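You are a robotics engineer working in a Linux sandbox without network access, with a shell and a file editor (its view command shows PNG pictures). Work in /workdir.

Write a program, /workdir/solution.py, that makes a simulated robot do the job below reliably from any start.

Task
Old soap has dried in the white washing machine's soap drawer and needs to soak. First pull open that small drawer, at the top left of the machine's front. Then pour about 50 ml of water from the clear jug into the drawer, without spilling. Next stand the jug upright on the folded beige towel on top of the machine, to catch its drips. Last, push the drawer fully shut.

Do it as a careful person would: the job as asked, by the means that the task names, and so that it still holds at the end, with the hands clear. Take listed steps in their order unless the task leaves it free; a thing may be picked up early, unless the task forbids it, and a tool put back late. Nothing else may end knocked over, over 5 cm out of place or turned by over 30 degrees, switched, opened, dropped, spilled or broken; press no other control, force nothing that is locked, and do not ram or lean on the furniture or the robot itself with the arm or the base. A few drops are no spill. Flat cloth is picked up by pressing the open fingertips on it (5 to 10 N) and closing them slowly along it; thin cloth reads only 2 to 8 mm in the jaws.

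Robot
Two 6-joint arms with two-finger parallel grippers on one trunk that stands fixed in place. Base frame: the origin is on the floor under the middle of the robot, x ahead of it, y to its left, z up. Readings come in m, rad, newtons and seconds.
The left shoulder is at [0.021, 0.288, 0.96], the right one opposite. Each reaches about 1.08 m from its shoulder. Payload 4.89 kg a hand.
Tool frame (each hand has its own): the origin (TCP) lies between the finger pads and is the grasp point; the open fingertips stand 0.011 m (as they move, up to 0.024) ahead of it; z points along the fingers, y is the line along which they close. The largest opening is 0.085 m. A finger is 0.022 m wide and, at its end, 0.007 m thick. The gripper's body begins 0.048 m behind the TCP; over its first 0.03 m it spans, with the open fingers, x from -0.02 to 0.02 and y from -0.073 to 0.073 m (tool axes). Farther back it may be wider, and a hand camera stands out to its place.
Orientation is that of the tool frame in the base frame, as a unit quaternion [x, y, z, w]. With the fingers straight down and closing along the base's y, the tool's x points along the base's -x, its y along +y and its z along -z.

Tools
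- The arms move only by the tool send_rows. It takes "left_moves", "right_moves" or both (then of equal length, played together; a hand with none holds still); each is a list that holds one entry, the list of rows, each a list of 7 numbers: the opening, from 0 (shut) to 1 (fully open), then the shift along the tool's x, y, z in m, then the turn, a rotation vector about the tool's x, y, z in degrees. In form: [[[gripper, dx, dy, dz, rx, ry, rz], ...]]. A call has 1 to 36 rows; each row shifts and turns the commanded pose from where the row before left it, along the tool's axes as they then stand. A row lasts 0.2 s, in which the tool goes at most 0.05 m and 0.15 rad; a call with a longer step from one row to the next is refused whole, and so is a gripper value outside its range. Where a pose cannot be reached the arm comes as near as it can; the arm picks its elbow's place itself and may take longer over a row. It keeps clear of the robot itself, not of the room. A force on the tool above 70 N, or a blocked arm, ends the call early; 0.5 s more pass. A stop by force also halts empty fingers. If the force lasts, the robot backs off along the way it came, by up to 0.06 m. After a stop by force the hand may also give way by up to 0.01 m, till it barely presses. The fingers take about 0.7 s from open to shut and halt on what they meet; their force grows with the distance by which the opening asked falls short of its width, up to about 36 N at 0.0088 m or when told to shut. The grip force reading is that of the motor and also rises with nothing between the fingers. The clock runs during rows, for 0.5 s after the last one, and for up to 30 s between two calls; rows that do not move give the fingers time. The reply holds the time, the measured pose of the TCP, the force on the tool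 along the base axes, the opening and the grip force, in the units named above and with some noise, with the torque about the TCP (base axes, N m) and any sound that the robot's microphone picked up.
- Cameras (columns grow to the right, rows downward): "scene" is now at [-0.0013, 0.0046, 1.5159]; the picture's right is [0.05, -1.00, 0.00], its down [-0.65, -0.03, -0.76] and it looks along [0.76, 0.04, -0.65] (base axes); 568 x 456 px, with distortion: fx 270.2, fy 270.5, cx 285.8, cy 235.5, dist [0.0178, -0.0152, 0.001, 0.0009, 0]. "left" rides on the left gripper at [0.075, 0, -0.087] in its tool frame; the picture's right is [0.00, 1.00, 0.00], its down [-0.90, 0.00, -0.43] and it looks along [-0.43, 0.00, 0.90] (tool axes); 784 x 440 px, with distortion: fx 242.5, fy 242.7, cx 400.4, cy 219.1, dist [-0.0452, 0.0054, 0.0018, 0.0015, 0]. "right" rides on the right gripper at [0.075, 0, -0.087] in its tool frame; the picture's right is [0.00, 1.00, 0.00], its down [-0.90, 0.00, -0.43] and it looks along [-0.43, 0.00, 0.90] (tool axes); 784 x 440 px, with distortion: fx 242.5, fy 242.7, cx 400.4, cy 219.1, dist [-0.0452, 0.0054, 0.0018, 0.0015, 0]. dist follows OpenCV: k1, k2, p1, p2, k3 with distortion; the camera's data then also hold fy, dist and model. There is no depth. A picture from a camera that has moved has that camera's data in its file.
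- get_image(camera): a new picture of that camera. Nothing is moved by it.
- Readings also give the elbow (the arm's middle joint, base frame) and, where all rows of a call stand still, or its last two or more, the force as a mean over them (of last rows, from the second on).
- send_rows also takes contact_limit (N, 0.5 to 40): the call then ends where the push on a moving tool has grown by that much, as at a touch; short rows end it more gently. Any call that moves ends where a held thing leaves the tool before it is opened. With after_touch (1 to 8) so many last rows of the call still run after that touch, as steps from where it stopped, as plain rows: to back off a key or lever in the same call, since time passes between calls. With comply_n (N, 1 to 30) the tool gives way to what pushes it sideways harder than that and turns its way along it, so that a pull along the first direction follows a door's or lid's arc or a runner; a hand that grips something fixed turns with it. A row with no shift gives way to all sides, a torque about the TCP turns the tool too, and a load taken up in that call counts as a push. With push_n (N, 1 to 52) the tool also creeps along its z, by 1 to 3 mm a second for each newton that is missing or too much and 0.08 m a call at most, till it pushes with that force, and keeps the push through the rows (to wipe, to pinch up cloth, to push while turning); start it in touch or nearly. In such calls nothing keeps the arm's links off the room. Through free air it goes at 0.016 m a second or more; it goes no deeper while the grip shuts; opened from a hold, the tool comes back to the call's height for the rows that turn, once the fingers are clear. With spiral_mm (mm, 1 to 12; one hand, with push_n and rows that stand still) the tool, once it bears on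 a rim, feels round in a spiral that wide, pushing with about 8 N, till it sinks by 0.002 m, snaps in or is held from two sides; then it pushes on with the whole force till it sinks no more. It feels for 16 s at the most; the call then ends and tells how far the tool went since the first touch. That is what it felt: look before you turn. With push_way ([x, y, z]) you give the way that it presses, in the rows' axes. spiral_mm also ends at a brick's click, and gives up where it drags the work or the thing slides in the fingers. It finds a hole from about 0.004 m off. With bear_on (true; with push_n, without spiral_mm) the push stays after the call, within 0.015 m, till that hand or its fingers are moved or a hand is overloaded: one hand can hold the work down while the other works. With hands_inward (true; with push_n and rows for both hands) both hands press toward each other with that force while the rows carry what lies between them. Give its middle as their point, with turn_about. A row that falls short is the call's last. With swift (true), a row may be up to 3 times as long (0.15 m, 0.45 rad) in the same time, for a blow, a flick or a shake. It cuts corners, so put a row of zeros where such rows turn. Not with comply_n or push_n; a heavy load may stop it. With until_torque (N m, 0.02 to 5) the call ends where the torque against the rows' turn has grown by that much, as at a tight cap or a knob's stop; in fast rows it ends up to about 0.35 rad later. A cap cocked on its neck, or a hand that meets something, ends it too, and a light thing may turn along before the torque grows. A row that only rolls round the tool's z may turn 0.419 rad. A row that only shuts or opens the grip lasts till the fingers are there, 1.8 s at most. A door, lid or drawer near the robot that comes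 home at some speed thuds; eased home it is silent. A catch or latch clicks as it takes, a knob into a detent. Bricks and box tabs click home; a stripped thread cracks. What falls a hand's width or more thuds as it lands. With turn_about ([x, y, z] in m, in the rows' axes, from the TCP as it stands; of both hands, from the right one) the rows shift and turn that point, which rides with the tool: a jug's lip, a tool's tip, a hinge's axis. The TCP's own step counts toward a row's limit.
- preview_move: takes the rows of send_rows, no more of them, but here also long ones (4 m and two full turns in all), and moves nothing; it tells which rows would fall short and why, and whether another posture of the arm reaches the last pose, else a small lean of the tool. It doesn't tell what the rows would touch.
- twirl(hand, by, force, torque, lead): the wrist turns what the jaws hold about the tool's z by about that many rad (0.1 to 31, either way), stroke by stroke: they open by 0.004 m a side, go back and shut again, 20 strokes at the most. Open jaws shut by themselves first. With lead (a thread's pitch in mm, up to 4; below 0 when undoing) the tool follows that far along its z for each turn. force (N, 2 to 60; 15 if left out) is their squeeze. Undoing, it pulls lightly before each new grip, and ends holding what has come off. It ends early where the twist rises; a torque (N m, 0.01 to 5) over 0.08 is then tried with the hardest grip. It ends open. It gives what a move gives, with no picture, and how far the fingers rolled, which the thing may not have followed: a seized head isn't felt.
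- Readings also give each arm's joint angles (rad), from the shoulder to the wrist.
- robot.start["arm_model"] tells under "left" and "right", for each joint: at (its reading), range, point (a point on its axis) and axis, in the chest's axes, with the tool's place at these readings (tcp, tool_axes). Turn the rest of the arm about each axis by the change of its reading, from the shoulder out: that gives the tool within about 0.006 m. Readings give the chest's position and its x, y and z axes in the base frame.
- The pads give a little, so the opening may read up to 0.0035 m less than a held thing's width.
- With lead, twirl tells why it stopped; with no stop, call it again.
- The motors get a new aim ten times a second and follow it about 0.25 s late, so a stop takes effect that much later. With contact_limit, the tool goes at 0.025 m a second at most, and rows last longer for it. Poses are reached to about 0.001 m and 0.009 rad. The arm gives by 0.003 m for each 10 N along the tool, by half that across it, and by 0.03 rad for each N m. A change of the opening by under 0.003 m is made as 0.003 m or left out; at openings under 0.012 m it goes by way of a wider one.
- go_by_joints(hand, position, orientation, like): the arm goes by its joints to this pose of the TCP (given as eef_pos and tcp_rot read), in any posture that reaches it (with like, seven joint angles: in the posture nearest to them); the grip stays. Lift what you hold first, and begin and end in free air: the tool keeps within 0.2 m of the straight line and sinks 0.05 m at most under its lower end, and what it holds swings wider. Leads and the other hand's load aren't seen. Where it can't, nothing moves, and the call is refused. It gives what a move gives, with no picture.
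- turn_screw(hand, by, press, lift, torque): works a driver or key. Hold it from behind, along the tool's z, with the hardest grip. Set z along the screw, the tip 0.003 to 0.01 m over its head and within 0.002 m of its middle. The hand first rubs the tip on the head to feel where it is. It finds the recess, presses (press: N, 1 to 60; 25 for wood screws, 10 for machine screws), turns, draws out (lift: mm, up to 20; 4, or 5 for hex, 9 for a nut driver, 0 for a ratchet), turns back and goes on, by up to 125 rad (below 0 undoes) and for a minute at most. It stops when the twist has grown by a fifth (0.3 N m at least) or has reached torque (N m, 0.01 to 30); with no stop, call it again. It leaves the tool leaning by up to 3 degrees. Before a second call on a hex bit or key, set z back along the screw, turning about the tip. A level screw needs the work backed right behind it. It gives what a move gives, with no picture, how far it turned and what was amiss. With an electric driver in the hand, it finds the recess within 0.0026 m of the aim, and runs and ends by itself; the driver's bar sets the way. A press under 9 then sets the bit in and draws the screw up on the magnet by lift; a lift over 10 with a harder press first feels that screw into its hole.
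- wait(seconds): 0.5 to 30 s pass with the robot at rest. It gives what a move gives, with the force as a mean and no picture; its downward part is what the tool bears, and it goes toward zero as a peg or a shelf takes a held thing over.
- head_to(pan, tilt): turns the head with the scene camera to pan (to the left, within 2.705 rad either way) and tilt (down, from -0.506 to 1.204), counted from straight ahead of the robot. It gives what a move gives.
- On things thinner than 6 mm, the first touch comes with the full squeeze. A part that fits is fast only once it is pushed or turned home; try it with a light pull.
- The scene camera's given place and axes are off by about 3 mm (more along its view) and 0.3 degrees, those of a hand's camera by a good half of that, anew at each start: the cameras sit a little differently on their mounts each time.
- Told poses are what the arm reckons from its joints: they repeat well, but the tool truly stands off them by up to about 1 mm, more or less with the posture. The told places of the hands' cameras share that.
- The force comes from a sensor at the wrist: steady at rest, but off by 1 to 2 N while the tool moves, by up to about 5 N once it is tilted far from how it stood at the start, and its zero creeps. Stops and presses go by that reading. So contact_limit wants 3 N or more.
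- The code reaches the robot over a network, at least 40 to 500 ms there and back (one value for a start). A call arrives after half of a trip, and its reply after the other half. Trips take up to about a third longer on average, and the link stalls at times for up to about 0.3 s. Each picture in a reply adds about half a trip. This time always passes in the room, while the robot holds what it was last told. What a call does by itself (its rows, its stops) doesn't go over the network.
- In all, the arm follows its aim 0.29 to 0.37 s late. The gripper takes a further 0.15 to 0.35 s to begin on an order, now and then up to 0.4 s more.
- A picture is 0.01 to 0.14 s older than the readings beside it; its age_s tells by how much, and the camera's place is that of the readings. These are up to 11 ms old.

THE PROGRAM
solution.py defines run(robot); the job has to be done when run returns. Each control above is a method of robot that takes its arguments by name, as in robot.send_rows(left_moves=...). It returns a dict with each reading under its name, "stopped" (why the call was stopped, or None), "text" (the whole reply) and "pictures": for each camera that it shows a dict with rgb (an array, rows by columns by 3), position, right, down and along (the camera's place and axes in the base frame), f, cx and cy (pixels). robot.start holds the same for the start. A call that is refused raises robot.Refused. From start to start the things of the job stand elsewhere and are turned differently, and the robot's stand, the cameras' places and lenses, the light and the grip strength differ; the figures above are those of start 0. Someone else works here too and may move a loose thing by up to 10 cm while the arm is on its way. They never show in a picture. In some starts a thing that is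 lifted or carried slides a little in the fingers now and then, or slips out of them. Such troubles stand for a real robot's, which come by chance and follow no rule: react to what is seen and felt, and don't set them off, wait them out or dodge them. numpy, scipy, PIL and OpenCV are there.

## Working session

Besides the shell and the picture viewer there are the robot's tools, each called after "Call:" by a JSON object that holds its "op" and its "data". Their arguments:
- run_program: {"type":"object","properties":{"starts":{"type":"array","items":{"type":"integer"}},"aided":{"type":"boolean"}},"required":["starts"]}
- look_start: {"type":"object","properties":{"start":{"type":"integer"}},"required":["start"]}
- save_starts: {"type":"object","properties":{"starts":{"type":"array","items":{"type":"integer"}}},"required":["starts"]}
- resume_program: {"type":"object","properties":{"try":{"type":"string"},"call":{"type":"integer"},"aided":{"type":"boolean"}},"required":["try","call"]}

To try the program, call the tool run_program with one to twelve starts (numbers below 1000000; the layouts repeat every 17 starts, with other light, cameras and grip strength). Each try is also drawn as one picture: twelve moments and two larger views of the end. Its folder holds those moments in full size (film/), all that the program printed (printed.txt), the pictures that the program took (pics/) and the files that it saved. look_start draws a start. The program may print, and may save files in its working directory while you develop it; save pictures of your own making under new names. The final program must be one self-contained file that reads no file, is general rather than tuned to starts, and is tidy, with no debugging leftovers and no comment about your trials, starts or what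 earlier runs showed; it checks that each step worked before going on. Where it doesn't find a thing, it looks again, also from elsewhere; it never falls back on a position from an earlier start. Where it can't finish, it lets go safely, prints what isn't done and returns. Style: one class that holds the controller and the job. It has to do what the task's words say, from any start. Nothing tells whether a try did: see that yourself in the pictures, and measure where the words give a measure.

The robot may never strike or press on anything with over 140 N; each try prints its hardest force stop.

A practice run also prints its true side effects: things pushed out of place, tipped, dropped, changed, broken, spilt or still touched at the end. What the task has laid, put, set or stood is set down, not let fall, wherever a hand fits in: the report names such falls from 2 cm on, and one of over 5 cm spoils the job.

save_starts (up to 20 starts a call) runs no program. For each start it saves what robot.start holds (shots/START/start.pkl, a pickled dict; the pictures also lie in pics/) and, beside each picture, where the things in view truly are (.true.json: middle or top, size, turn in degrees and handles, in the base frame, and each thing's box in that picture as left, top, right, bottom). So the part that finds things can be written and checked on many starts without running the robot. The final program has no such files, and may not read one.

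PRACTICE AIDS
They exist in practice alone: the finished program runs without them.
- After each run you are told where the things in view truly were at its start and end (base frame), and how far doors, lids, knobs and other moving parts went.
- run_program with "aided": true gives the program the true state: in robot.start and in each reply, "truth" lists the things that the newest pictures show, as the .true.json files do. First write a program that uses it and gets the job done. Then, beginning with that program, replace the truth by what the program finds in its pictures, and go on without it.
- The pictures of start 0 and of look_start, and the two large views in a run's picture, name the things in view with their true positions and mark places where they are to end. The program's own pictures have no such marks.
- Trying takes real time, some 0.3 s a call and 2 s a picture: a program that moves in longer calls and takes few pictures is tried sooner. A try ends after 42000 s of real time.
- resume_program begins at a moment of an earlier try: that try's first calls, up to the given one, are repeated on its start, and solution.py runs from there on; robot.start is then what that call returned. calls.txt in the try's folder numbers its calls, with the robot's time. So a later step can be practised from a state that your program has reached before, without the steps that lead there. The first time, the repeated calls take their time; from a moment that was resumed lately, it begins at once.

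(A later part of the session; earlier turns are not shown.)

Call:
{"op": "run_program", "data": {"starts": [34,35,36,37,38,39,40,41,42,43,44,45]}}

```text
start 34: the simulator could not run this start; take another

start 35: the program ran to its end; ended at 184 s after 93 calls; force stops 0; side effects: none; picture: runs/019_start35/film.png
truly, at the start (base frame, m): washing machine soap drawer middle [0.685, 0.151, 0.77], slid to 0.0 (shut 0.0, open 0.2); water jug middle [0.794, 0.14, 0.93], turned -81.0 degrees; folded hand towel middle [0.786, -0.084, 0.878], turned 22.0 degrees; microwave power dial middle [0.4, 0.702, 1.045], turned to 180.0 degrees (shut 0.0, open 180.0); washing machine program dial middle [0.615, -0.039, 0.776], turned to -0.0 degrees (shut 0.0, open 315.0); washing machine power button middle [0.641, -0.192, 0.76], slid to -0.0 (shut 0.0, open 0.002); microwave timer dial middle [0.4, 0.702, 0.948], turned to -0.0 degrees (shut 0.0, open 300.0); aired towel middle [0.641, 0.75, 1.188], its own corners [[0.658, 0.617, 1.076], [0.636, 0.879, 1.079], [0.627, 0.873, 1.081], [0.651, 0.622, 1.084]], 7% lying open
truly, at the end (base frame, m): washing machine soap drawer middle [0.685, 0.151, 0.77], slid to 0.0 (shut 0.0, open 0.2); water jug middle [0.793, -0.075, 0.972], turned -143.0 degrees; folded hand towel middle [0.786, -0.084, 0.871], turned 22.0 degrees; aired towel middle [0.641, 0.75, 1.188], its own corners [[0.658, 0.617, 1.076], [0.636, 0.879, 1.079], [0.627, 0.873, 1.081], [0.651, 0.622, 1.084]], 7% lying open; microwave timer dial middle [0.4, 0.702, 0.948], turned to -0.0 degrees (shut 0.0, open 300.0); microwave door middle [0.168, 0.703, 0.992], turned to 0.0 degrees (shut 0.0, open 100.0)
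truly, parts that move: washing machine soap drawer slides from 0 (shut) to 200 (open) mm: 0 at the start, 0 to 180.6 on the way, 0 at the end; microwave power dial turns from 0 (shut) to 180 (open) degrees: 180 at the start, 180 to 180 on the way, 180 at the end; washing machine program dial turns from 0 (shut) to 315 (open) degrees: -0 at the start, -0 to -0 on the way, -0 at the end; washing machine power button slides from 0 (shut) to 2 (open) mm: -0 at the start, -0 to -0 on the way, -0 at the end; microwave timer dial turns from 0 (shut) to 300 (open) degrees: -0 at the start, -0 to -0 on the way, -0 at the end; microwave door turns from 0 (shut) to 100 (open) degrees: 0 at the start, 0 to 0 on the way, 0 at the end; washing machine door turns from 0 (shut) to 130 (open) degrees: 0 at the start, 0 to 0 on the way, 0 at the end; washing machine start button slides from 0 (shut) to 2 (open) mm: -0 at the start, -0 to -0 on the way, -0 at the end
 0.0] w 0.0851   
 shot 23 standsontowel scene
 TOWEL True (array([ 0.1653, -0.2535,  0.85  ]), None)
< stands_on_towel True
> shut_drawer
  r t161.8 w7552 n25 [-0.2117 -0.0008  0.8643] F [-1.4, -1.3, 0.4] w 0.0   
  r t163.4 w7683 n5 [-0.1846 -0.0003  0.8054] F [-1.6, -1.8, 0.7] w 0.0   
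  r t170.7 w8102 n33 [-0.0115  0.0001  0.8053] F [-2.2, -2.0, 1.2] w 0.0   
  r t174.3 w8273 n24 [0.0029 0.     0.8057] F [-2.6, -1.2, 1.0] w 0.0 {'contact_limit': 15} stopped in row 15 (right hand): the force on the tool changed by as mu 
  r t175.4 w8313 n2 [-0.0047 -0.      0.8057] F [-1.1, -1.5, 0.6] w 0.0   
  r t176.6 w8368 n3 [-0.06   -0.0003  0.8655] F [-1.5, -1.6, 0.6] w 0.0   
  r t178.3 w8470 n5 [-0.1148 -0.0312  1.0265] F [-0.7, -1.6, 0.9] w 0.0851   
 shot 24 viewdrawer right
 OPENING 0.000 None
> let_go
> put_aside
  l t179.3 w8551 n1 [-0.1713  0.4313  1.2797] F [0.3, -0.1, 0.1] w 0.0851   
  r t184.2 w8926 n21 [-0.3    -0.6614  1.2796] F [0.4, -0.4, 0.4] w 0.0851   
 shot 25 run scene
............................................................................................................................................................................................................................................................................................................................................................................................................................................................................................................................................................................................................................................................................................................................................................................................................................................................................................................................................................................................................................................................................................................................................................................................................................................................................................................................................................................................................................................................................................................................................................

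start 36: the simulator could not run this start; take another

start 37: the simulator could not run this start; take another

start 38: the simulator could not run this start; take another

start 39: the simulator could not run this start; take another

start 40: the program ran to its end; ended at 223 s after 106 calls; force stops 0; side effects: none; picture: runs/019_start40/film.png
truly, at the start (base frame, m): washing machine soap drawer middle [0.714, 0.155, 0.77], slid to 0.0 (shut 0.0, open 0.2); water jug middle [0.842, 0.137, 0.93], turned 9.0 degrees; folded hand towel middle [0.813, -0.141, 0.878], turned 65.0 degrees; washing machine program dial middle [0.623, -0.026, 0.776], turned to -0.0 degrees (shut 0.0, open 315.0)
truly, at the end (base frame, m): washing machine soap drawer middle [0.533, 0.155, 0.77], slid to 0.1809 (shut 0.0, open 0.2); water jug middle [0.687, 0.109, 0.93], turned -26.0 degrees; folded hand towel middle [0.813, -0.141, 0.878], turned 65.0 degrees; microwave power dial middle [0.494, 0.735, 1.045], turned to 180.0 degrees (shut 0.0, open 180.0); microwave door middle [0.264, 0.763, 0.992], turned to 0.0 degrees (shut 0.0, open 100.0); microwave timer dial middle [0.494, 0.735, 0.948], turned to -0.0 degrees (shut 0.0, open 300.0); aired towel middle [0.738, 0.755, 1.188], its own corners [[0.74, 0.621, 1.076], [0.749, 0.883, 1.079], [0.739, 0.878, 1.081], [0.734, 0.627, 1.084]], 7% lying open
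truly, parts that move: washing machine soap drawer slides from 0 (shut) to 200 (open) mm: 0 at the start, 0 to 180.9 on the way, 180.9 at the end; washing machine program dial turns from 0 (shut) to 315 (open) degrees: -0 at the start, -0 to -0 on the way, -0 at the end; microwave power dial turns from 0 (shut) to 180 (open) degrees: 180 at the start, 180 to 180 on the way, 180 at the end; microwave door turns from 0 (shut) to 100 (open) degrees: 0 at the start, 0 to 0 on the way, 0 at the end; microwave timer dial turns from 0 (shut) to 300 (open) degrees: -0 at the start, -0 to -0 on the way, -0 at the end; washing machine power button slides from 0 (shut) to 2 (open) mm: -0 at the start, -0 to -0 on the way, -0 at the end; washing machine door turns from 0 (shut) to 130 (open) degrees: 0 at the start, 0 to 0 on the way, 0 at the end; washing machine start button slides from 0 (shut) to 2 (open) mm: -0 at the start, -0 to -0 on the way, -0 at the end
[ 0.1982, -0.2989,  0.85  ]), None)
  r t203.9 w7478 n27 [ 0.0988 -0.0096  1.007 ] F [0.1, -0.1, -5.9] w 0.0035 {'contact_limit': 3.5}  
  weight 5.73 (5.77) grip 19.3
 shot 28 checkhold right
 HOLD score 0.70 level 0.0716 (468 ml) z 0.1383 tilt 0.2 change [0.2 0.  0. ] foot [ 0.0987 -0.0612  0.8685] true tilt None
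> set_down
  weight 5.74 (5.78) grip 19.6
  r t209.4 w7906 n16 [ 0.0981 -0.0089  0.9899] F [-0.2, -0.4, -5.3] w 0.0035 {'contact_limit': 3} stopped in row 10 (right hand): the force on the tool changed by as mu 
  weight 5.52 (5.56) grip 20.0
  r t211.3 w8005 n1 [ 0.0979 -0.0091  0.9898] F [0.1, 0.3, -1.3] w 0.0035   
  weight 0.46 (0.50) grip 19.9
  r t215.1 w8168 n5 [ 0.0979 -0.0086  0.9898] F [0.1, -0.3, 1.0] w 0.0381   
  r t216.6 w8237 n4 [ 0.0868 -0.0076  1.0622] F [-0.2, -0.3, 0.2] w 0.0381   
  l t217.4 w8275 n1 [-0.2493  0.3897  1.2795] F [-0.6, -0.5, 0.1] w 0.0853   
  r t222.9 w8577 n24 [-0.2465 -0.7101  1.2782] F [-0.6, -0.4, 0.3] w 0.0381   
 shot 29 run scene
............................................................................................................................................................................................................................................................................................................................................................................................................................................................................................................................................................................................................................................................................................................................................................................................................................................................................................................................................................................................................................................................................................................................................................................................................................................................................................................................................................................................................................................................................................................................................................

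start 41: the program ran to its end; ended at 196 s after 78 calls; force stops 0; side effects: none; picture: runs/019_start41/film.png
truly, at the start (base frame, m): washing machine soap drawer middle [0.668, 0.16, 0.77], slid to 0.0 (shut 0.0, open 0.2); water jug middle [0.686, 0.114, 0.93], turned 134.0 degrees; folded hand towel middle [0.758, -0.212, 0.878], turned -73.0 degrees; washing machine program dial middle [0.596, -0.029, 0.776], turned to -0.0 degrees (shut 0.0, open 315.0); washing machine power button middle [0.621, -0.182, 0.76], slid to -0.0 (shut 0.0, open 0.002); microwave power dial middle [0.389, 0.715, 1.045], turned to 180.0 degrees (shut 0.0, open 180.0)
truly, at the end (base frame, m): washing machine soap drawer middle [0.488, 0.141, 0.77], slid to 0.1818 (shut 0.0, open 0.2); water jug middle [0.649, 0.106, 0.93], turned -5.0 degrees; folded hand towel middle [0.758, -0.212, 0.878], turned -73.0 degrees; microwave power dial middle [0.389, 0.715, 1.045], turned to 180.0 degrees (shut 0.0, open 180.0); aired towel middle [0.631, 0.76, 1.188], its own corners [[0.647, 0.627, 1.076], [0.628, 0.889, 1.079], [0.618, 0.883, 1.081], [0.64, 0.632, 1.084]], 7% lying open; microwave timer dial middle [0.389, 0.715, 0.948], turned to -0.0 degrees (shut 0.0, open 300.0); microwave door middle [0.158, 0.718, 0.992], turned to 0.0 degrees (shut 0.0, open 100.0)
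truly, parts that move: washing machine soap drawer slides from 0 (shut) to 200 (open) mm: 0 at the start, 0 to 181.8 on the way, 181.8 at the end; washing machine program dial turns from 0 (shut) to 315 (open) degrees: -0 at the start, -0 to -0 on the way, -0 at the end; washing machine power button slides from 0 (shut) to 2 (open) mm: -0 at the start, -0 to -0 on the way, -0 at the end; microwave power dial turns from 0 (shut) to 180 (open) degrees: 180 at the start, 180 to 180 on the way, 180 at the end; microwave timer dial turns from 0 (shut) to 300 (open) degrees: -0 at the start, -0 to -0 on the way, -0 at the end; microwave door turns from 0 (shut) to 100 (open) degrees: 0 at the start, 0 to 0 on the way, 0 at the end; washing machine door turns from 0 (shut) to 130 (open) degrees: 0 at the start, 0 to 0 on the way, 0 at the end; washing machine start button slides from 0 (shut) to 2 (open) mm: -0 at the start, -0 to -0 on the way, -0 at the end
509, -0.3815,  0.85  ]), None)
  r t174.7 w7736 n30 [ 0.0903 -0.0106  1.002 ] F [-0.8, -0.5, -5.9] w 0.0047 {'contact_limit': 3.5}  
  weight 5.95 (6.54) grip 42.8
 shot 21 checkhold right
 HOLD score 0.73 level 0.0648 (419 ml) z 0.1350 tilt 0.1 change [-0.2  0.1  0. ] foot [ 0.0989 -0.0589  0.8677] true tilt None
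> set_down
  weight 5.92 (6.51) grip 43.0
  r t181.0 w8049 n16 [ 0.0901 -0.0104  0.9876] F [-0.8, -0.3, -5.3] w 0.0047 {'contact_limit': 3} stopped in row 9 (right hand): the force on the tool changed by as muc 
  weight 5.43 (6.02) grip 43.3
  r t183.4 w8165 n1 [ 0.0902 -0.0108  0.9876] F [-1.1, -0.3, -1.5] w 0.0047   
  weight 0.45 (1.04) grip 42.9
  r t187.4 w8330 n5 [ 0.0902 -0.0107  0.9876] F [-0.8, -0.1, -0.9] w 0.038   
  r t189.0 w8452 n4 [ 0.0736 -0.0132  1.0589] F [0.1, -0.2, -0.5] w 0.038   
  l t190.1 w8524 n1 [-0.1606  0.4162  1.2799] F [-0.2, -0.7, 0.2] w 0.0853   
  r t195.6 w8933 n23 [-0.2751 -0.6793  1.2758] F [0.1, -0.5, -0.8] w 0.038   
 shot 22 run scene
............................................................................................................................................................................................................................................................................................................................................................................................................................................................................................................................................................................................................................................................................................................................................................................................................................................................................................................................................................................................................................................................................................................................................................................................................................................................................................................................................................................................................................................................................................................................................................

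start 42: the program ran to its end; ended at 224 s after 93 calls; force stops 0; side effects: none; picture: runs/019_start42/film.png
truly, at the start (base frame, m): washing machine soap drawer middle [0.771, 0.107, 0.77], slid to 0.0 (shut 0.0, open 0.2); water jug middle [0.804, 0.102, 0.93], turned -41.0 degrees; folded hand towel middle [0.793, -0.217, 0.878], turned 53.0 degrees; washing machine power button middle [0.656, -0.219, 0.76], slid to -0.0 (shut 0.0, open 0.002); washing machine program dial middle [0.663, -0.064, 0.776], turned to -0.0 degrees (shut 0.0, open 315.0); washing machine start button middle [0.646, -0.323, 0.76], slid to -0.0 (shut 0.0, open 0.002)
truly, at the end (base frame, m): washing machine soap drawer middle [0.771, 0.107, 0.77], slid to 0.0 (shut 0.0, open 0.2); water jug middle [0.799, -0.2, 0.972], turned -134.0 degrees; folded hand towel middle [0.793, -0.217, 0.871], turned 53.0 degrees; microwave door middle [0.382, 0.756, 0.992], turned to 0.0 degrees (shut 0.0, open 100.0); microwave power dial middle [0.608, 0.706, 1.045], turned to 180.0 degrees (shut 0.0, open 180.0); microwave timer dial middle [0.608, 0.706, 0.948], turned to -0.0 degrees (shut 0.0, open 300.0)
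truly, parts that move: washing machine soap drawer slides from 0 (shut) to 200 (open) mm: 0 at the start, 0 to 181 on the way, 0 at the end; washing machine power button slides from 0 (shut) to 2 (open) mm: -0 at the start, -0 to -0 on the way, -0 at the end; washing machine program dial turns from 0 (shut) to 315 (open) degrees: -0 at the start, -0 to -0 on the way, -0 at the end; washing machine start button slides from 0 (shut) to 2 (open) mm: -0 at the start, -0 to -0 on the way, -0 at the end; microwave door turns from 0 (shut) to 100 (open) degrees: 0 at the start, 0 to 0 on the way, 0 at the end; microwave power dial turns from 0 (shut) to 180 (open) degrees: 180 at the start, 180 to 180 on the way, 180 at the end; microwave timer dial turns from 0 (shut) to 300 (open) degrees: -0 at the start, -0 to -0 on the way, -0 at the end; washing machine door turns from 0 (shut) to 130 (open) degrees: 0 at the start, 0 to 0 on the way, 0 at the end
3, 0.1] w 0.0851   
 shot 25 standsontowel scene
 TOWEL True (array([ 0.1513, -0.3233,  0.85  ]), None)
< stands_on_towel True
> shut_drawer
  r t196.6 w8575 n25 [-0.2121 -0.0004  0.8652] F [0.2, 0.6, -0.4] w 0.0   
  r t198.8 w8735 n5 [-0.1855 -0.0003  0.8049] F [0.0, 0.7, -0.2] w 0.0   
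  r t206.7 w9304 n33 [-0.0113 -0.0008  0.8051] F [-1.3, 0.8, -0.2] w 0.0   
  r t210.7 w9521 n24 [ 0.0031 -0.0004  0.8059] F [-2.0, 0.7, -0.5] w 0.0 {'contact_limit': 15} stopped in row 15 (right hand): the force on the tool changed by as mu 
  r t212.1 w9591 n2 [-0.0045 -0.0005  0.8056] F [0.2, 0.9, -0.4] w 0.0   
  r t213.8 w9653 n3 [-0.0607  0.      0.8657] F [0.1, 0.9, -0.8] w 0.0   
  r t215.8 w9722 n5 [-0.1152 -0.0306  1.0266] F [-0.2, 0.7, -0.8] w 0.0851   
 shot 26 viewdrawer right
 OPENING 0.000 None
> let_go
> put_aside
  l t217.8 w9781 n1 [-0.3451  0.3996  1.2797] F [0.1, 0.3, 0.5] w 0.0851   
  r t223.3 w9959 n22 [-0.2426 -0.6958  1.2787] F [0.1, 0.0, -0.7] w 0.0851   
 shot 27 run scene
............................................................................................................................................................................................................................................................................................................................................................................................................................................................................................................................................................................................................................................................................................................................................................................................................................................................................................................................................................................................................................................................................................................................................................................................................................................................................................................................................................................................................................................................................................................................................................

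start 43: the simulator could not run this start; take another

start 44: the simulator could not run this start; take another

start 45: the program ran to its end; ended at 240 s after 106 calls; force stops 0; side effects: none; picture: runs/019_start45/film.png
truly, at the start (base frame, m): washing machine soap drawer middle [0.734, 0.032, 0.77], slid to 0.0 (shut 0.0, open 0.2); water jug middle [0.834, 0.076, 0.93], turned 2.0 degrees; folded hand towel middle [0.748, -0.3, 0.878], turned 83.0 degrees
truly, at the end (base frame, m): washing machine soap drawer middle [0.734, 0.032, 0.77], slid to 0.0 (shut 0.0, open 0.2); water jug middle [0.734, -0.292, 0.975], turned -15.0 degrees; folded hand towel middle [0.748, -0.3, 0.873], turned 83.0 degrees; microwave door middle [0.335, 0.675, 0.992], turned to 0.0 degrees (shut 0.0, open 100.0); microwave power dial middle [0.562, 0.629, 1.045], turned to 180.0 degrees (shut 0.0, open 180.0); microwave timer dial middle [0.562, 0.629, 0.948], turned to -0.0 degrees (shut 0.0, open 300.0)
truly, parts that move: washing machine soap drawer slides from 0 (shut) to 200 (open) mm: 0 at the start, 0 to 180.8 on the way, 0 at the end; microwave door turns from 0 (shut) to 100 (open) degrees: 0 at the start, 0 to 0 on the way, 0 at the end; microwave timer dial turns from 0 (shut) to 300 (open) degrees: -0 at the start, -0 to -0 on the way, -0 at the end; microwave power dial turns from 0 (shut) to 180 (open) degrees: 180 at the start, 180 to 180 on the way, 180 at the end; washing machine program dial turns from 0 (shut) to 315 (open) degrees: -0 at the start, -0 to -0 on the way, -0 at the end; washing machine power button slides from 0 (shut) to 2 (open) mm: -0 at the start, -0 to -0 on the way, -0 at the end; washing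 machine door turns from 0 (shut) to 130 (open) degrees: 0 at the start, 0 to 0 on the way, 0 at the end; washing machine start button slides from 0 (shut) to 2 (open) mm: -0 at the start, -0 to -0 on the way, -0 at the end
0853   
 shot 29 standsontowel scene
 TOWEL True (array([ 0.1495, -0.3368,  0.85  ]), None)
< stands_on_towel True
> shut_drawer
  r t215.3 w9886 n23 [-0.2106  0.0002  0.8665] F [-2.0, -1.7, -0.3] w 0.0   
  r t217.3 w9948 n5 [-0.1847  0.0007  0.8064] F [-2.2, -0.7, 0.0] w 0.0   
  r t224.8 w10191 n33 [-0.0106  0.0005  0.806 ] F [-2.9, -0.3, -0.4] w 0.0   
  r t228.6 w10310 n24 [0.003  0.0006 0.8062] F [-3.6, -0.6, 1.2] w 0.0 {'contact_limit': 15} stopped in row 15 (right hand): the force on the tool changed by as mu 
  r t230.0 w10352 n2 [-0.0043  0.0003  0.8066] F [-1.4, -0.6, 0.5] w 0.0   
  r t231.5 w10401 n3 [-0.0602  0.0002  0.8654] F [-2.1, -1.4, -0.5] w 0.0   
  r t233.4 w10463 n5 [-0.1147 -0.031   1.0268] F [-1.2, -0.8, -1.0] w 0.0848   
 shot 30 viewdrawer right
 OPENING 0.000 None
> let_go
> put_aside
  l t235.0 w10516 n1 [-0.3084  0.4801  1.2802] F [0.4, -0.7, 0.0] w 0.0853   
  r t239.7 w10661 n19 [-0.2221 -0.616   1.2787] F [0.5, 0.6, 0.1] w 0.0848   
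 shot 31 run scene
............................................................................................................................................................................................................................................................................................................................................................................................................................................................................................................................................................................................................................................................................................................................................................................................................................................................................................................................................................................................................................................................................................................................................................................................................................................................................................................................................................................................................................................................................................................................................................
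```

```bash
cd /workdir/runs; ls -d 019*; for n in 34 36 37; do ls 019_start$n 2>/dev/null | head; done; for n in 35 40 41 42 45; do echo == $n; grep -E "Poured|Not done|could not|^< |^> tip" 019_start$n/printed.txt | tr '\n' ';'; echo; done
```

```text
019_start34
019_start35
019_start36
019_start37
019_start38
019_start39
019_start40
019_start41
019_start42
019_start43
019_start44
019_start45
pics
printed.txt
shot_01_findmachine_scene.pkl
shot_02_viewsoftop_scene.pkl
shot_03_viewdrawer_right.pkl
shot_04_viewdrawer_right.pkl
shot_05_viewdrawer_right.pkl
shot_06_lookat_right.pkl
shot_07_lookat_right.pkl
shot_08_jugstillthere_right.pkl
pics
printed.txt
shot_01_findmachine_scene.pkl
shot_02_viewsoftop_scene.pkl
shot_03_viewdrawer_right.pkl
shot_04_viewdrawer_right.pkl
shot_05_viewdrawer_right.pkl
shot_06_lookat_right.pkl
shot_07_lookat_right.pkl
shot_08_jugstillthere_right.pkl
pics
printed.txt
shot_01_findmachine_scene.pkl
shot_02_viewsoftop_scene.pkl
shot_03_viewdrawer_right.pkl
shot_04_viewdrawer_right.pkl
shot_05_viewdrawer_right.pkl
shot_06_lookat_right.pkl
shot_07_lookat_right.pkl
shot_08_jugstillthere_right.pkl
== 35
< take True;< bring_over_drawer 0;< gauge 564.1962470262473;< bring_over_drawer 0;> tip 0 56.6 62.1;< tip True;< gauge 515.9552740894023;Poured about 48 ml.;< hover_over_towel True;< stands_on_towel True;
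== 40
< take True;< take True;< bring_over_drawer 0;< gauge 517.6527440952709;< bring_over_drawer 0;> tip 0 58.8 64.1;< tip True;< gauge 471.22122461034485;Poured about 46 ml.;Not done: standing the jug on the towel, shutting the drawer; the controller broke the call off; the robot may have moved.;
== 41
< take True;< bring_over_drawer 10;< gauge 471.81299029267825;< bring_over_drawer 10;> tip 10 60.8 66.1;< tip True;< gauge 419.61929658802177;Poured about 52 ml.;Not done: standing the jug on the towel, shutting the drawer; the controller broke the call off; the robot may have moved.;
== 42
< take True;< bring_over_drawer 0;< gauge 565.3105174671257;< bring_over_drawer 0;> tip 0 56.6 62.1;< tip True;< gauge 516.8625618569744;Poured about 48 ml.;< hover_over_towel True;< stands_on_towel True;
== 45
< take True;< bring_over_drawer 20;< gauge 457.6942060115747;< bring_over_drawer 20;> tip 20 61.4 66.7;< tip True;< gauge 429.16592244122523;< bring_over_drawer 20;> tip 20 62.6 67.2;< tip True;< gauge 405.16569567860085;Poured about 53 ml.;< hover_over_towel True;< stands_on_towel True;
```

```bash
cd /workdir/runs; for n in 40 41; do echo == $n; awk '/> bring_over_drawer/{f=1} f' 019_start$n/printed.txt | grep -v '^\.\.\.' | cut -c1-190 | head -110; done
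```

```text
== 40
> bring_over_drawer
> find_jug
  r t50.5 w223 n9 [ 0.2123 -0.0661  1.0963] F [0.2, -0.4, 2.4] w 0.0848   
 shot 6 lookat right
 JUG 0.82 [ 0.2554 -0.0222  0.853 ] err 
  r t52.7 w232 n6 [ 0.1989 -0.0327  1.0969] F [0.4, -1.0, 1.7] w 0.0848   
 shot 7 lookat right
 JUG 0.78 [ 0.253  -0.0201  0.8528] err 
> take
  r t55.4 w243 n7 [ 0.1916 -0.018   1.0558] F [0.3, -1.3, 1.5] w 0.0389   
 shot 8 jugstillthere right
 JUG 0.71 [ 0.2549 -0.0205  0.8521] err 
  r t56.5 w248 n1 [ 0.197  -0.0132  1.042 ] F [0.1, -0.7, 1.2] w 0.0389   
  r t59.6 w258 n2 [0.2109 0.0071 0.9866] F [-0.1, -0.1, 2.0] w 0.0389 {'contact_limit': 3.5}  
 shot 9 jugstillthere right
 JUG 0.65 [ 0.2557 -0.0198  0.8501] err 
  r t60.7 w263 n1 [0.2118 0.0071 0.9867] F [0.7, -0.4, 1.6] w 0.0389   
  weight -1.67 (-1.67) grip 0.1
  r t64.0 w275 n5 [0.2122 0.0067 0.9868] F [1.8, -0.5, 1.9] w 0.0065   
  r t65.5 w282 n4 [0.2117 0.0075 1.005 ] F [-0.1, -0.3, -5.1] w 0.0065   
  weight 4.92 (6.59) grip 23.5
 shot 10 checkhold right
 HOLD score 0.57 level 0.0780 (514 ml) z 0.1368 tilt 0.6 change [-0.1  0.7 -0. ] foot [ 0.2548 -0.0199  0.8684] true tilt None
< take True
  r t80.3 w352 n21 [-0.0925  0.0373  1.0068] F [0.2, -0.7, -6.0] w 0.0051 {'contact_limit': 3.5}  
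  weight 5.81 (7.48) grip 21.5
 shot 11 checkhold right
 HOLD score 0.58 level 0.0782 (515 ml) z 0.1494 tilt 0.7 change [-0.6  0.5  0. ] foot [-0.0715 -0.0086  0.8573] true tilt None
> put_aside
  r t90.4 w404 n13 [ 0.0803 -0.0131  1.0176] F [0.2, -1.1, -5.5] w 0.0051 {'contact_limit': 3.5}  
  weight 5.53 (7.20) grip 21.5
 shot 12 checkhold right
 HOLD score 0.70 level 0.0788 (519 ml) z 0.1515 tilt 1.2 change [-1.1  0.5  0. ] foot [ 0.1022 -0.0589  0.8659] true tilt None
> set_down
  weight 5.65 (7.32) grip 21.0
  r t95.6 w433 n15 [ 0.0814 -0.0128  1.0029] F [0.1, -0.7, -4.2] w 0.0051 {'contact_limit': 3} stopped in row 9 (right hand): the force on the tool changed by as muc 
  weight 4.38 (6.05) grip 21.1
  r t97.5 w443 n1 [ 0.0813 -0.0128  1.0029] F [1.1, 0.7, -0.7] w 0.0051   
  weight -0.51 (1.16) grip 21.9
  r t101.7 w461 n5 [ 0.0813 -0.0128  1.0029] F [0.8, -0.9, 0.7] w 0.0381   
  r t103.1 w469 n4 [ 0.0532 -0.0218  1.0707] F [0.5, -0.6, 1.1] w 0.0381   
> find_jug
  r t104.6 w476 n4 [ 0.0848 -0.0803  1.1033] F [0.1, -0.5, 1.6] w 0.0853   
 shot 13 lookat right
 JUG 0.76 [ 0.1033 -0.0612  0.8537] err 
  r t107.2 w490 n8 [ 0.0767 -0.0597  1.1038] F [1.1, -0.6, 0.2] w 0.0853   
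 shot 14 lookat right
 JUG 0.80 [ 0.1009 -0.0586  0.8539] err 
> take
  r t109.4 w503 n2 [ 0.0842 -0.0047  1.0594] F [-0.6, -0.7, 0.5] w 0.0383   
 shot 15 jugstillthere right
 JUG 0.73 [ 0.1017 -0.0574  0.8524] err 
  r t110.6 w514 n1 [ 0.0885 -0.0041  1.045 ] F [-0.4, 0.0, 0.7] w 0.0383   
  r t113.6 w537 n2 [ 0.1032 -0.0062  0.9872] F [0.2, -0.1, 0.4] w 0.0383 {'contact_limit': 3.5}  
 shot 16 jugstillthere right
 JUG 0.81 [ 0.102  -0.0577  0.8507] err 
  r t114.8 w546 n1 [ 0.1032 -0.0062  0.9872] F [0.7, -0.3, 0.0] w 0.0383   
  weight -0.04 (1.63) grip 0.0
  r t118.1 w562 n5 [ 0.1044 -0.0065  0.9872] F [-0.1, -0.7, 0.1] w 0.0043   
  r t119.8 w569 n4 [ 0.1039 -0.0057  1.0048] F [0.4, -0.7, -6.1] w 0.0043   
  weight 6.22 (6.26) grip 20.8
 shot 17 checkhold right
 HOLD score 0.68 level 0.0781 (515 ml) z 0.1366 tilt 0.7 change [ 0.2  0.6 -0. ] foot [ 0.1021 -0.058   0.869 ] true tilt None
< take True
  r t128.9 w614 n12 [-0.0565  0.0442  1.0062] F [0.7, -0.2, -6.4] w 0.0043 {'contact_limit': 3.5}  
  weight 6.24 (6.28) grip 20.6
 shot 18 checkhold right
 HOLD score 0.54 level 0.0786 (518 ml) z 0.1373 tilt 0.5 change [0.3 0.1 0. ] foot [-0.0567 -0.0077  0.8695] true tilt None
< bring_over_drawer 0
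> gauge
 shot 19 gauge right
 HOLD score 0.56 level 0.0784 (517 ml) z 0.1374 tilt 0.4 change [-0.1 -0.   0. ] foot [-0.0566 -0.0077  0.8694] true tilt None
 shot 20 gauge right
 HOLD score 0.55 level 0.0786 (518 ml) z 0.1373 tilt 0.4 change [ 0. -0.  0.] foot [-0.0567 -0.0076  0.8695] true tilt None
 shot 21 gauge right
 HOLD score 0.56 level 0.0786 (518 ml) z 0.1374 tilt 0.4 change [-0. -0. -0.] foot [-0.0567 -0.0077  0.8694] true tilt None
< gauge 517.6527440952709
> bring_over_drawer
< bring_over_drawer 0
> tip 0 58.8 64.1
  r t144.7 w918 n22 [-0.0569  0.1434  0.9347] F [0.0, -0.9, -4.0] w 0.0035 {'contact_limit': 10}  
 shot 22 tip right
 HOLD score 0.57 level 0.0696 (453 ml) z 0.1389 tilt 50.5 change [-2.   4.2 -0. ] foot [-0.0451  0.2171  0.8069] true tilt None
  r t147.2 w1364 n5 [-0.0566  0.1422  0.9094] F [0.1, -0.1, -3.3] w 0.0035 {'contact_limit': 6}  
  r t154.9 w2976 n35 [-0.0568  0.0448  1.0089] F [-0.6, 0.1, -5.6] w 0.0035   
  weight 5.53 (5.57) grip 19.7
< tip True
> gauge
 shot 23 gauge right
 HOLD score 0.55 level 0.0721 (471 ml) z 0.1400 tilt 0.2 change [-2.1  4.3 -0. ] foot [-0.056  -0.006   0.8687] true tilt None
 shot 24 gauge right
 HOLD score 0.57 level 0.0722 (471 ml) z 0.1400 tilt 0.2 change [ 0. -0.  0.] foot [-0.056  -0.0061  0.8688] true tilt None
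 shot 25 gauge right
 HOLD score 0.57 level 0.0722 (471 ml) z 0.1400 tilt 0.2 change [-0. -0. -0.] foot [-0.056  -0.0061  0.8687] true tilt None
< gauge 471.22122461034485
Poured about 46 ml.
> hover_over_towel
  r t160.9 w6211 n30 [-0.0568  0.0447  1.0088] F [-0.4, -0.5, -5.7] w 0.0035 {'contact_limit': 3.5}  
Not done: standing the jug on the towel, shutting the drawer; the controller broke the call off; the robot may have moved.
> let_go
> put_aside
  r t185.3 w6456 n12 [ 0.2983 -0.2876  1.0623] F [0.0, -0.6, -5.9] w 0.0035 {'contact_limit': 3.5}  
  weight 5.47 (5.51) grip 19.7
 shot 26 checkhold right
 HOLD score 0.50 level 0.0715 (467 ml) z 0.1383 tilt 0.7 change [-0.7 -0.1  0. ] foot [ 0.2993 -0.3368  0.9236] true tilt None
 shot 27 carry scene
 TOWEL True (array([ 0.1982, -0.2989,  0.85  ]), None)
  r t203.9 w7478 n27 [ 0.0988 -0.0096  1.007 ] F [0.1, -0.1, -5.9] w 0.0035 {'contact_limit': 3.5}  
  weight 5.73 (5.77) grip 19.3
 shot 28 checkhold right
== 41
> bring_over_drawer
> find_jug
  r t55.1 w205 n6 [ 0.0988 -0.0505  1.1044] F [-0.3, 0.0, 0.1] w 0.0853   
 shot 6 lookat right
 JUG 0.81 [ 0.1005 -0.0378  0.8559] err 
  r t58.2 w216 n8 [ 0.0744 -0.0326  1.1036] F [-1.0, -0.2, -0.7] w 0.0853   
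 shot 7 lookat right
 JUG 0.76 [ 0.099  -0.0326  0.8559] err 
> take
  r t64.5 w239 n23 [ 0.0877 -0.0886  1.06  ] F [0.3, -0.3, -0.1] w 0.0385   
 shot 8 jugstillthere right
 JUG 0.84 [ 0.1069 -0.0385  0.8547] err 
  r t66.2 w246 n1 [ 0.0921 -0.0912  1.0454] F [0.3, 0.1, 0.6] w 0.0385   
  r t69.5 w257 n2 [ 0.0815 -0.0833  0.987 ] F [-0.2, -0.6, 0.5] w 0.0385 {'contact_limit': 3.5}  
 shot 9 jugstillthere right
 JUG 0.79 [ 0.1063 -0.0384  0.8532] err 
  r t71.2 w264 n1 [ 0.0807 -0.0834  0.9872] F [0.3, -1.0, 0.6] w 0.0385   
  weight -0.59 (-0.59) grip 0.0
  r t75.0 w277 n5 [ 0.0807 -0.0832  0.9872] F [0.2, 1.1, 0.7] w 0.0047   
  r t76.6 w286 n4 [ 0.0805 -0.0839  1.005 ] F [0.2, -0.1, -6.4] w 0.0047   
  weight 6.25 (6.84) grip 42.8
 shot 10 checkhold right
 HOLD score 0.79 level 0.0715 (467 ml) z 0.1342 tilt 0.3 change [ 0.1  0.3 -0. ] foot [ 0.1057 -0.0429  0.8707] true tilt None
< take True
  r t88.4 w347 n27 [-0.0745  0.0404  1.0041] F [-0.7, 0.2, -6.4] w 0.0047 {'contact_limit': 3.5}  
  weight 6.47 (7.06) grip 42.8
 shot 11 checkhold right
 HOLD score 0.60 level 0.0722 (472 ml) z 0.1345 tilt 0.6 change [-0.2  0.5  0. ] foot [-0.0642 -0.0075  0.8697] true tilt None
< bring_over_drawer 10
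> gauge
 shot 12 gauge right
 HOLD score 0.60 level 0.0722 (472 ml) z 0.1344 tilt 0.6 change [-0.  0.  0.] foot [-0.0642 -0.0074  0.8698] true tilt None
 shot 13 gauge right
 HOLD score 0.61 level 0.0722 (472 ml) z 0.1344 tilt 0.6 change [ 0.  0. -0.] foot [-0.0642 -0.0074  0.8698] true tilt None
 shot 14 gauge right
 HOLD score 0.60 level 0.0723 (472 ml) z 0.1344 tilt 0.7 change [-0.  0.  0.] foot [-0.0641 -0.0074  0.8698] true tilt None
< gauge 471.81299029267825
> bring_over_drawer
< bring_over_drawer 10
> tip 10 60.8 66.1
  r t106.8 w572 n22 [-0.0714  0.141   0.9304] F [-0.2, 1.3, -5.0] w 0.0047 {'contact_limit': 10}  
 shot 15 tip right
 HOLD score 0.60 level 0.0670 (434 ml) z 0.1343 tilt 51.6 change [1.1 0.3 0. ] foot [-0.0838  0.2148  0.8086] true tilt None
  r t109.7 w1064 n5 [-0.071   0.1418  0.904 ] F [0.2, 1.3, -4.9] w 0.0047 {'contact_limit': 6}  
  r t117.6 w2662 n35 [-0.0755  0.0403  1.0049] F [-0.2, 0.1, -4.9] w 0.0047   
  weight 5.16 (5.75) grip 42.9
< tip True
> gauge
 shot 16 gauge right
 HOLD score 0.59 level 0.0650 (420 ml) z 0.1350 tilt 1.1 change [ 0.   0.4 -0. ] foot [-0.0668 -0.0053  0.8686] true tilt None
 shot 17 gauge right
 HOLD score 0.58 level 0.0649 (419 ml) z 0.1351 tilt 1.1 change [-0.  0.  0.] foot [-0.0668 -0.0053  0.8686] true tilt None
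 shot 18 gauge right
 HOLD score 0.58 level 0.0650 (420 ml) z 0.1349 tilt 1.3 change [-0.1  0.   0. ] foot [-0.0669 -0.0048  0.8687] true tilt None
< gauge 419.61929658802177
Poured about 52 ml.
> hover_over_towel
  r t125.2 w6090 n33 [-0.075   0.0405  1.0043] F [-0.6, 0.5, -5.1] w 0.0047 {'contact_limit': 3.5}  
Not done: standing the jug on the towel, shutting the drawer; the controller broke the call off; the robot may have moved.
> let_go
> put_aside
  r t152.9 w6472 n13 [ 0.2895 -0.3448  1.0565] F [-0.3, -0.6, -5.6] w 0.0047 {'contact_limit': 3.5}  
  weight 5.83 (6.42) grip 42.8
 shot 19 checkhold right
 HOLD score 0.54 level 0.0663 (429 ml) z 0.1351 tilt 1.3 change [ 0.4  0.3 -0. ] foot [ 0.2985 -0.3968  0.9226] true tilt None
 shot 20 carry scene
 TOWEL True (array([ 0.1509, -0.3815,  0.85  ]), None)
  r t174.7 w7736 n30 [ 0.0903 -0.0106  1.002 ] F [-0.8, -0.5, -5.9] w 0.0047 {'contact_limit': 3.5}  
  weight 5.95 (6.54) grip 42.8
 shot 21 checkhold right
 HOLD score 0.73 level 0.0648 (419 ml) z 0.1350 tilt 0.1 change [-0.2  0.1  0. ] foot [ 0.0989 -0.0589  0.8677] true tilt None
> set_down
  weight 5.92 (6.51) grip 43.0
  r t181.0 w8049 n16 [ 0.0901 -0.0104  0.9876] F [-0.8, -0.3, -5.3] w 0.0047 {'contact_limit': 3} stopped in row 9 (right hand): the force on the tool changed by as muc 
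  weight 5.43 (6.02) grip 43.3
  r t183.4 w8165 n1 [ 0.0902 -0.0108  0.9876] F [-1.1, -0.3, -1.5] w 0.0047   
  weight 0.45 (1.04) grip 42.9
  r t187.4 w8330 n5 [ 0.0902 -0.0107  0.9876] F [-0.8, -0.1, -0.9] w 0.038   
  r t189.0 w8452 n4 [ 0.0736 -0.0132  1.0589] F [0.1, -0.2, -0.5] w 0.038   
  l t190.1 w8524 n1 [-0.1606  0.4162  1.2799] F [-0.2, -0.7, 0.2] w 0.0853   
  r t195.6 w8933 n23 [-0.2751 -0.6793  1.2758] F [0.1, -0.5, -0.8] w 0.038   
 shot 22 run scene
```

```bash
cd /workdir/runs; for n in 34 36 37 38 39 43 44; do echo == $n; grep -E "Poured|Not done|could not|^< gauge|^> tip" 019_start$n/printed.txt | tr '\n' ';'; echo; grep -v '^\.\.\.' 019_start$n/printed.txt | grep -E "^  [rl] t|Error|Not done|File" | tail -n 6 | cut -c1-170; done; for n in 35 42 45; do echo == $n;  awk '/> tip/{f=1} f' 019_start$n/printed.txt | grep -E "^  [rl] t" | head -12 | cut -c1-130; done; tail -n 30 019_start40/calls.txt | cut -c1-200 | head -20
```

```text
== 34
< gauge 568.519644803346;> tip 10 56.4 61.9;< gauge 513.7214773176306;Poured about 55 ml.;
  r t66.4 w303 n5 [ 0.1121 -0.0357  0.9875] F [0.4, -0.6, -0.9] w 0.0043   
  r t68.2 w311 n4 [ 0.1127 -0.035   1.005 ] F [0.0, -0.1, -8.7] w 0.0043   
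  r t79.0 w365 n15 [-0.0753  0.0423  1.0038] F [-0.2, 0.1, -8.8] w 0.0043 {'contact_limit': 3.5}  
  r t94.9 w609 n22 [-0.0725  0.1466  0.9361] F [-3.2, 1.1, -8.8] w 0.0043 {'contact_limit': 10}  
  r t97.4 w953 n5 [-0.0726  0.1473  0.9101] F [-3.2, 1.1, -9.2] w 0.0043 {'contact_limit': 6}  
  r t105.2 w2642 n35 [-0.0749  0.0434  1.0043] F [-0.9, 0.5, -8.8] w 0.0043   
== 36
< gauge 546.4211740663858;> tip 10 57.5 62.9;< gauge 482.2363292135944;Poured about 64 ml.;
  r t72.9 w297 n5 [ 0.1673 -0.1009  0.9865] F [-0.3, -0.1, -0.3] w 0.0056   
  r t74.7 w305 n4 [ 0.1671 -0.1008  1.0051] F [0.0, 0.0, -6.9] w 0.0056   
  r t89.3 w375 n20 [-0.0758  0.0415  1.001 ] F [0.1, 0.3, -6.9] w 0.0056 {'contact_limit': 3.5}  
  r t107.8 w611 n22 [-0.0716  0.1465  0.93  ] F [0.1, 0.8, -7.9] w 0.0056 {'contact_limit': 10}  
  r t110.8 w977 n5 [-0.0727  0.1478  0.9045] F [0.7, 0.7, -8.1] w 0.0056 {'contact_limit': 6}  
  r t118.7 w2628 n35 [-0.0743  0.0416  1.0008] F [-0.2, 0.9, -6.5] w 0.0056   
== 37
< gauge 433.15174627375274;> tip 0 62.5 67.8;< gauge 388.87586562787925;Poured about 44 ml.;
  r t64.1 w245 n5 [0.1163 0.0539 0.9868] F [0.6, -0.2, 0.4] w 0.0051   
  r t65.6 w252 n4 [0.1166 0.0545 1.005 ] F [0.0, 1.0, -5.6] w 0.0054   
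  r t75.3 w301 n13 [-0.0568  0.0444  1.0044] F [0.0, 1.1, -5.5] w 0.0054 {'contact_limit': 3.5}  
  r t91.7 w386 n22 [-0.0569  0.1395  0.9342] F [1.5, -0.4, -4.5] w 0.0048 {'contact_limit': 10}  
  r t94.3 w503 n6 [-0.0572  0.1392  0.9077] F [1.1, -0.2, -4.3] w 0.0048 {'contact_limit': 6}  
  r t102.0 w1999 n35 [-0.0568  0.0439  1.006 ] F [-0.7, 1.2, -4.9] w 0.0048   
== 38
< gauge 432.197369574925;> tip 0 62.5 67.8;< gauge 387.2034191255528;Poured about 45 ml.;
  r t69.9 w315 n5 [0.1247 0.0431 0.9867] F [0.1, -1.1, 0.1] w 0.0048   
  r t71.6 w323 n4 [0.1245 0.0438 1.0043] F [-0.3, 0.1, -6.2] w 0.0052   
  r t82.3 w375 n14 [-0.0572  0.0458  1.0048] F [0.2, 0.4, -5.4] w 0.0052 {'contact_limit': 3.5}  
  r t100.1 w468 n22 [-0.0568  0.142   0.9342] F [-3.8, 0.5, -6.9] w 0.0044 {'contact_limit': 10}  
  r t103.0 w573 n5 [-0.0575  0.1413  0.9092] F [-3.9, 0.0, -6.3] w 0.0044 {'contact_limit': 6}  
  r t110.9 w2173 n35 [-0.057   0.0463  1.0055] F [-0.5, 0.6, -5.1] w 0.0048   
== 39
< gauge 490.7362467653612;> tip 0 60.0 65.3;< gauge 448.305750022959;Poured about 42 ml.;
  r t68.5 w308 n5 [ 0.0834 -0.068   0.9866] F [0.9, 0.4, 0.5] w 0.0053   
  r t70.2 w316 n4 [ 0.0826 -0.0678  1.0043] F [0.2, 0.4, -7.7] w 0.0055   
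  r t80.3 w365 n15 [-0.057   0.0433  1.0017] F [0.2, -0.3, -6.9] w 0.0055 {'contact_limit': 3.5}  
  r t97.4 w454 n22 [-0.0573  0.1444  0.9302] F [-1.0, 0.9, -7.3] w 0.0053 {'contact_limit': 10}  
  r t100.0 w593 n5 [-0.0565  0.1457  0.9048] F [-0.9, 0.9, -7.2] w 0.0053 {'contact_limit': 6}  
  r t107.8 w2190 n35 [-0.0575  0.044   1.0029] F [0.0, 0.1, -5.7] w 0.0053   
== 43
< gauge 416.2899630804628;> tip 20 63.2 68.5;< gauge 367.42736187134625;Poured about 49 ml.;
  r t66.4 w276 n5 [0.1889 0.0405 0.9869] F [0.5, 0.0, 0.9] w 0.0072   
  r t68.0 w283 n4 [0.189  0.0405 1.0044] F [-0.4, 0.9, -5.3] w 0.0072   
  r t82.0 w349 n20 [-0.0917  0.0345  1.0063] F [-0.3, 0.6, -4.6] w 0.0072 {'contact_limit': 3.5}  
  r t98.4 w540 n22 [-0.0833  0.1314  0.9311] F [-0.1, 2.9, -4.1] w 0.0072 {'contact_limit': 10}  
  r t100.8 w927 n5 [-0.0839  0.1329  0.9079] F [0.1, 0.6, -3.8] w 0.0072 {'contact_limit': 6}  
  r t108.6 w2519 n35 [-0.0917  0.0359  1.0065] F [-0.7, 0.5, -4.3] w 0.0072   
== 44
< gauge 492.07721673695096;> tip 10 59.9 65.2;< gauge 444.14409130224817;Poured about 48 ml.;
  r t67.6 w247 n5 [ 0.2368 -0.0493  0.9874] F [0.5, 0.2, 1.0] w 0.0067   
  r t69.2 w254 n4 [ 0.2363 -0.049   1.0048] F [0.5, 1.2, -6.0] w 0.0067   
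  r t85.2 w331 n23 [-0.0752  0.0445  1.0063] F [0.7, 0.6, -6.1] w 0.0067 {'contact_limit': 3.5}  
  r t102.2 w425 n22 [-0.0714  0.1405  0.9323] F [-2.9, 1.0, -6.2] w 0.0063 {'contact_limit': 10}  
  r t104.8 w562 n5 [-0.0707  0.1416  0.9069] F [-2.7, 1.0, -6.2] w 0.0063 {'contact_limit': 6}  
  r t112.6 w2177 n35 [-0.0751  0.043   1.0062] F [0.0, 0.6, -5.3] w 0.0059   
== 35
  r t94.3 w418 n22 [-0.0564  0.1458  0.9377] F [-1.6, -0.3, -5.1] w 0.0053 {'contact_limit': 10}  
  r t97.0 w596 n7 [-0.0565  0.1446  0.9106] F [-1.5, -0.5, -4.6] w 0.0053 {'contact_limit': 6}  
  r t104.6 w2216 n35 [-0.057   0.0438  1.0084] F [-0.3, -0.3, -6.1] w 0.0053   
  r t127.7 w5333 n26 [ 0.167  -0.2009  1.0628] F [0.0, -0.2, -6.6] w 0.0057 {'contact_limit': 3.5}  
  r t133.6 w6021 n20 [ 0.1667 -0.1999  1.0456] F [-0.9, -0.5, -6.1] w 0.0057 {'contact_limit': 3} stopped in row 9 (right hand): t
  r t135.7 w6163 n1 [ 0.1671 -0.2001  1.045 ] F [-0.9, 0.8, -3.7] w 0.0057   
  r t137.6 w6249 n1 [ 0.1661 -0.1993  1.0433] F [-1.5, 0.6, -2.5] w 0.0053   
  r t139.7 w6359 n1 [ 0.1657 -0.2004  1.042 ] F [-1.9, 0.0, -0.4] w 0.0053   
  r t143.9 w6565 n5 [ 0.1658 -0.2003  1.0425] F [-1.0, -0.4, -0.1] w 0.038   
  r t145.3 w6636 n4 [ 0.1525 -0.198   1.114 ] F [0.3, -0.8, 0.4] w 0.038   
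  r t147.4 w6738 n7 [ 0.1462 -0.2664  1.1465] F [-1.2, -1.1, 1.3] w 0.0851   
  r t150.0 w6886 n8 [ 0.1373 -0.2489  1.1478] F [-1.0, -1.5, 0.6] w 0.0851   
== 42
  r t114.4 w714 n22 [-0.0571  0.1453  0.9384] F [-0.3, 1.4, -7.7] w 0.0044 {'contact_limit': 10}  
  r t117.8 w1165 n6 [-0.0567  0.147   0.9117] F [-0.3, 1.5, -7.7] w 0.0044 {'contact_limit': 6}  
  r t126.0 w2813 n35 [-0.0566  0.0446  1.0064] F [-0.2, 0.9, -7.1] w 0.0044   
  r t151.5 w6169 n30 [ 0.1108 -0.2126  1.0609] F [0.1, -0.2, -7.1] w 0.004 {'contact_limit': 3.5} stopped in row 26 (right hand): 
  r t159.2 w6549 n6 [ 0.1468 -0.2733  1.0615] F [-0.1, 0.4, -7.2] w 0.004 {'contact_limit': 3.5}  
  r t167.4 w6976 n20 [ 0.1468 -0.2722  1.0442] F [-0.6, 0.7, -5.5] w 0.004 {'contact_limit': 3} stopped in row 10 (right hand): th
  r t170.2 w7099 n1 [ 0.1464 -0.2723  1.044 ] F [-1.4, 0.4, -2.5] w 0.004   
  r t174.9 w7351 n5 [ 0.1467 -0.2725  1.0441] F [-0.2, 0.1, -0.5] w 0.0381   
  r t176.8 w7485 n4 [ 0.1314 -0.2715  1.1157] F [0.0, 0.2, -0.7] w 0.0381   
  r t179.5 w7672 n8 [ 0.1312 -0.3452  1.148 ] F [-0.7, 0.4, -0.3] w 0.0851   
  r t183.1 w7940 n8 [ 0.1216 -0.3267  1.1484] F [0.3, 0.4, -0.9] w 0.0851   
  l t185.6 w8071 n1 [-0.3453  0.3998  1.2796] F [-0.6, -0.4, -0.1] w 0.0851   
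== 45
  r t105.8 w446 n22 [-0.0841  0.1357  0.9327] F [-0.5, 1.5, -5.6] w 0.0064 {'contact_limit': 10}  
  r t108.5 w464 n5 [-0.0837  0.1342  0.9092] F [-1.2, 1.0, -5.5] w 0.0064 {'contact_limit': 6}  
  r t116.4 w1889 n35 [-0.0928  0.0389  1.0089] F [-2.0, -0.6, -5.5] w 0.006   
  r t128.0 w3328 n7 [-0.0393  0.0424  1.0156] F [-1.1, -0.6, -5.7] w 0.006 {'contact_limit': 3.5}  
  r t133.6 w4011 n7 [-0.0927  0.038   1.0149] F [-0.9, -0.2, -5.1] w 0.006 {'contact_limit': 3.5}  
  r t144.9 w5522 n22 [-0.0814  0.1285  0.9381] F [-0.6, 0.7, -4.7] w 0.006 {'contact_limit': 10}  
  r t147.9 w5931 n5 [-0.0815  0.1281  0.9139] F [-1.1, 0.8, -4.7] w 0.006 {'contact_limit': 6}  
  r t155.8 w6675 n35 [-0.0928  0.0384  1.0158] F [-1.2, -0.5, -5.4] w 0.006   
  r t183.1 w8229 n31 [ 0.1323 -0.2879  1.0684] F [-1.2, 0.7, -6.2] w 0.006 {'contact_limit': 3.5}  
  r t190.1 w8703 n20 [ 0.1334 -0.2869  1.0536] F [-1.5, -0.3, -4.9] w 0.006 {'contact_limit': 3} stopped in row 9 (right hand): th
  r t192.4 w8888 n1 [ 0.1328 -0.2876  1.0535] F [-2.8, 0.2, -1.0] w 0.006   
  r t197.1 w9184 n5 [ 0.1328 -0.2874  1.0535] F [-2.0, -0.5, 0.2] w 0.0379   
76 135.4 s wait
77 135.5 s get_image
78 144.7 s send_rows
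79 144.8 s get_image
80 147.2 s send_rows
81 154.9 s send_rows
82 155.9 s wait
83 157.0 s wait
84 157.0 s get_image
85 158.9 s wait
86 158.9 s get_image
87 160.9 s wait
88 160.9 s get_image
89 185.3 s send_rows
90 186.3 s wait
91 186.4 s get_image
92 187.2 s get_image
93 203.9 s send_rows
94 205.0 s wait
95 205.1 s get_image
```

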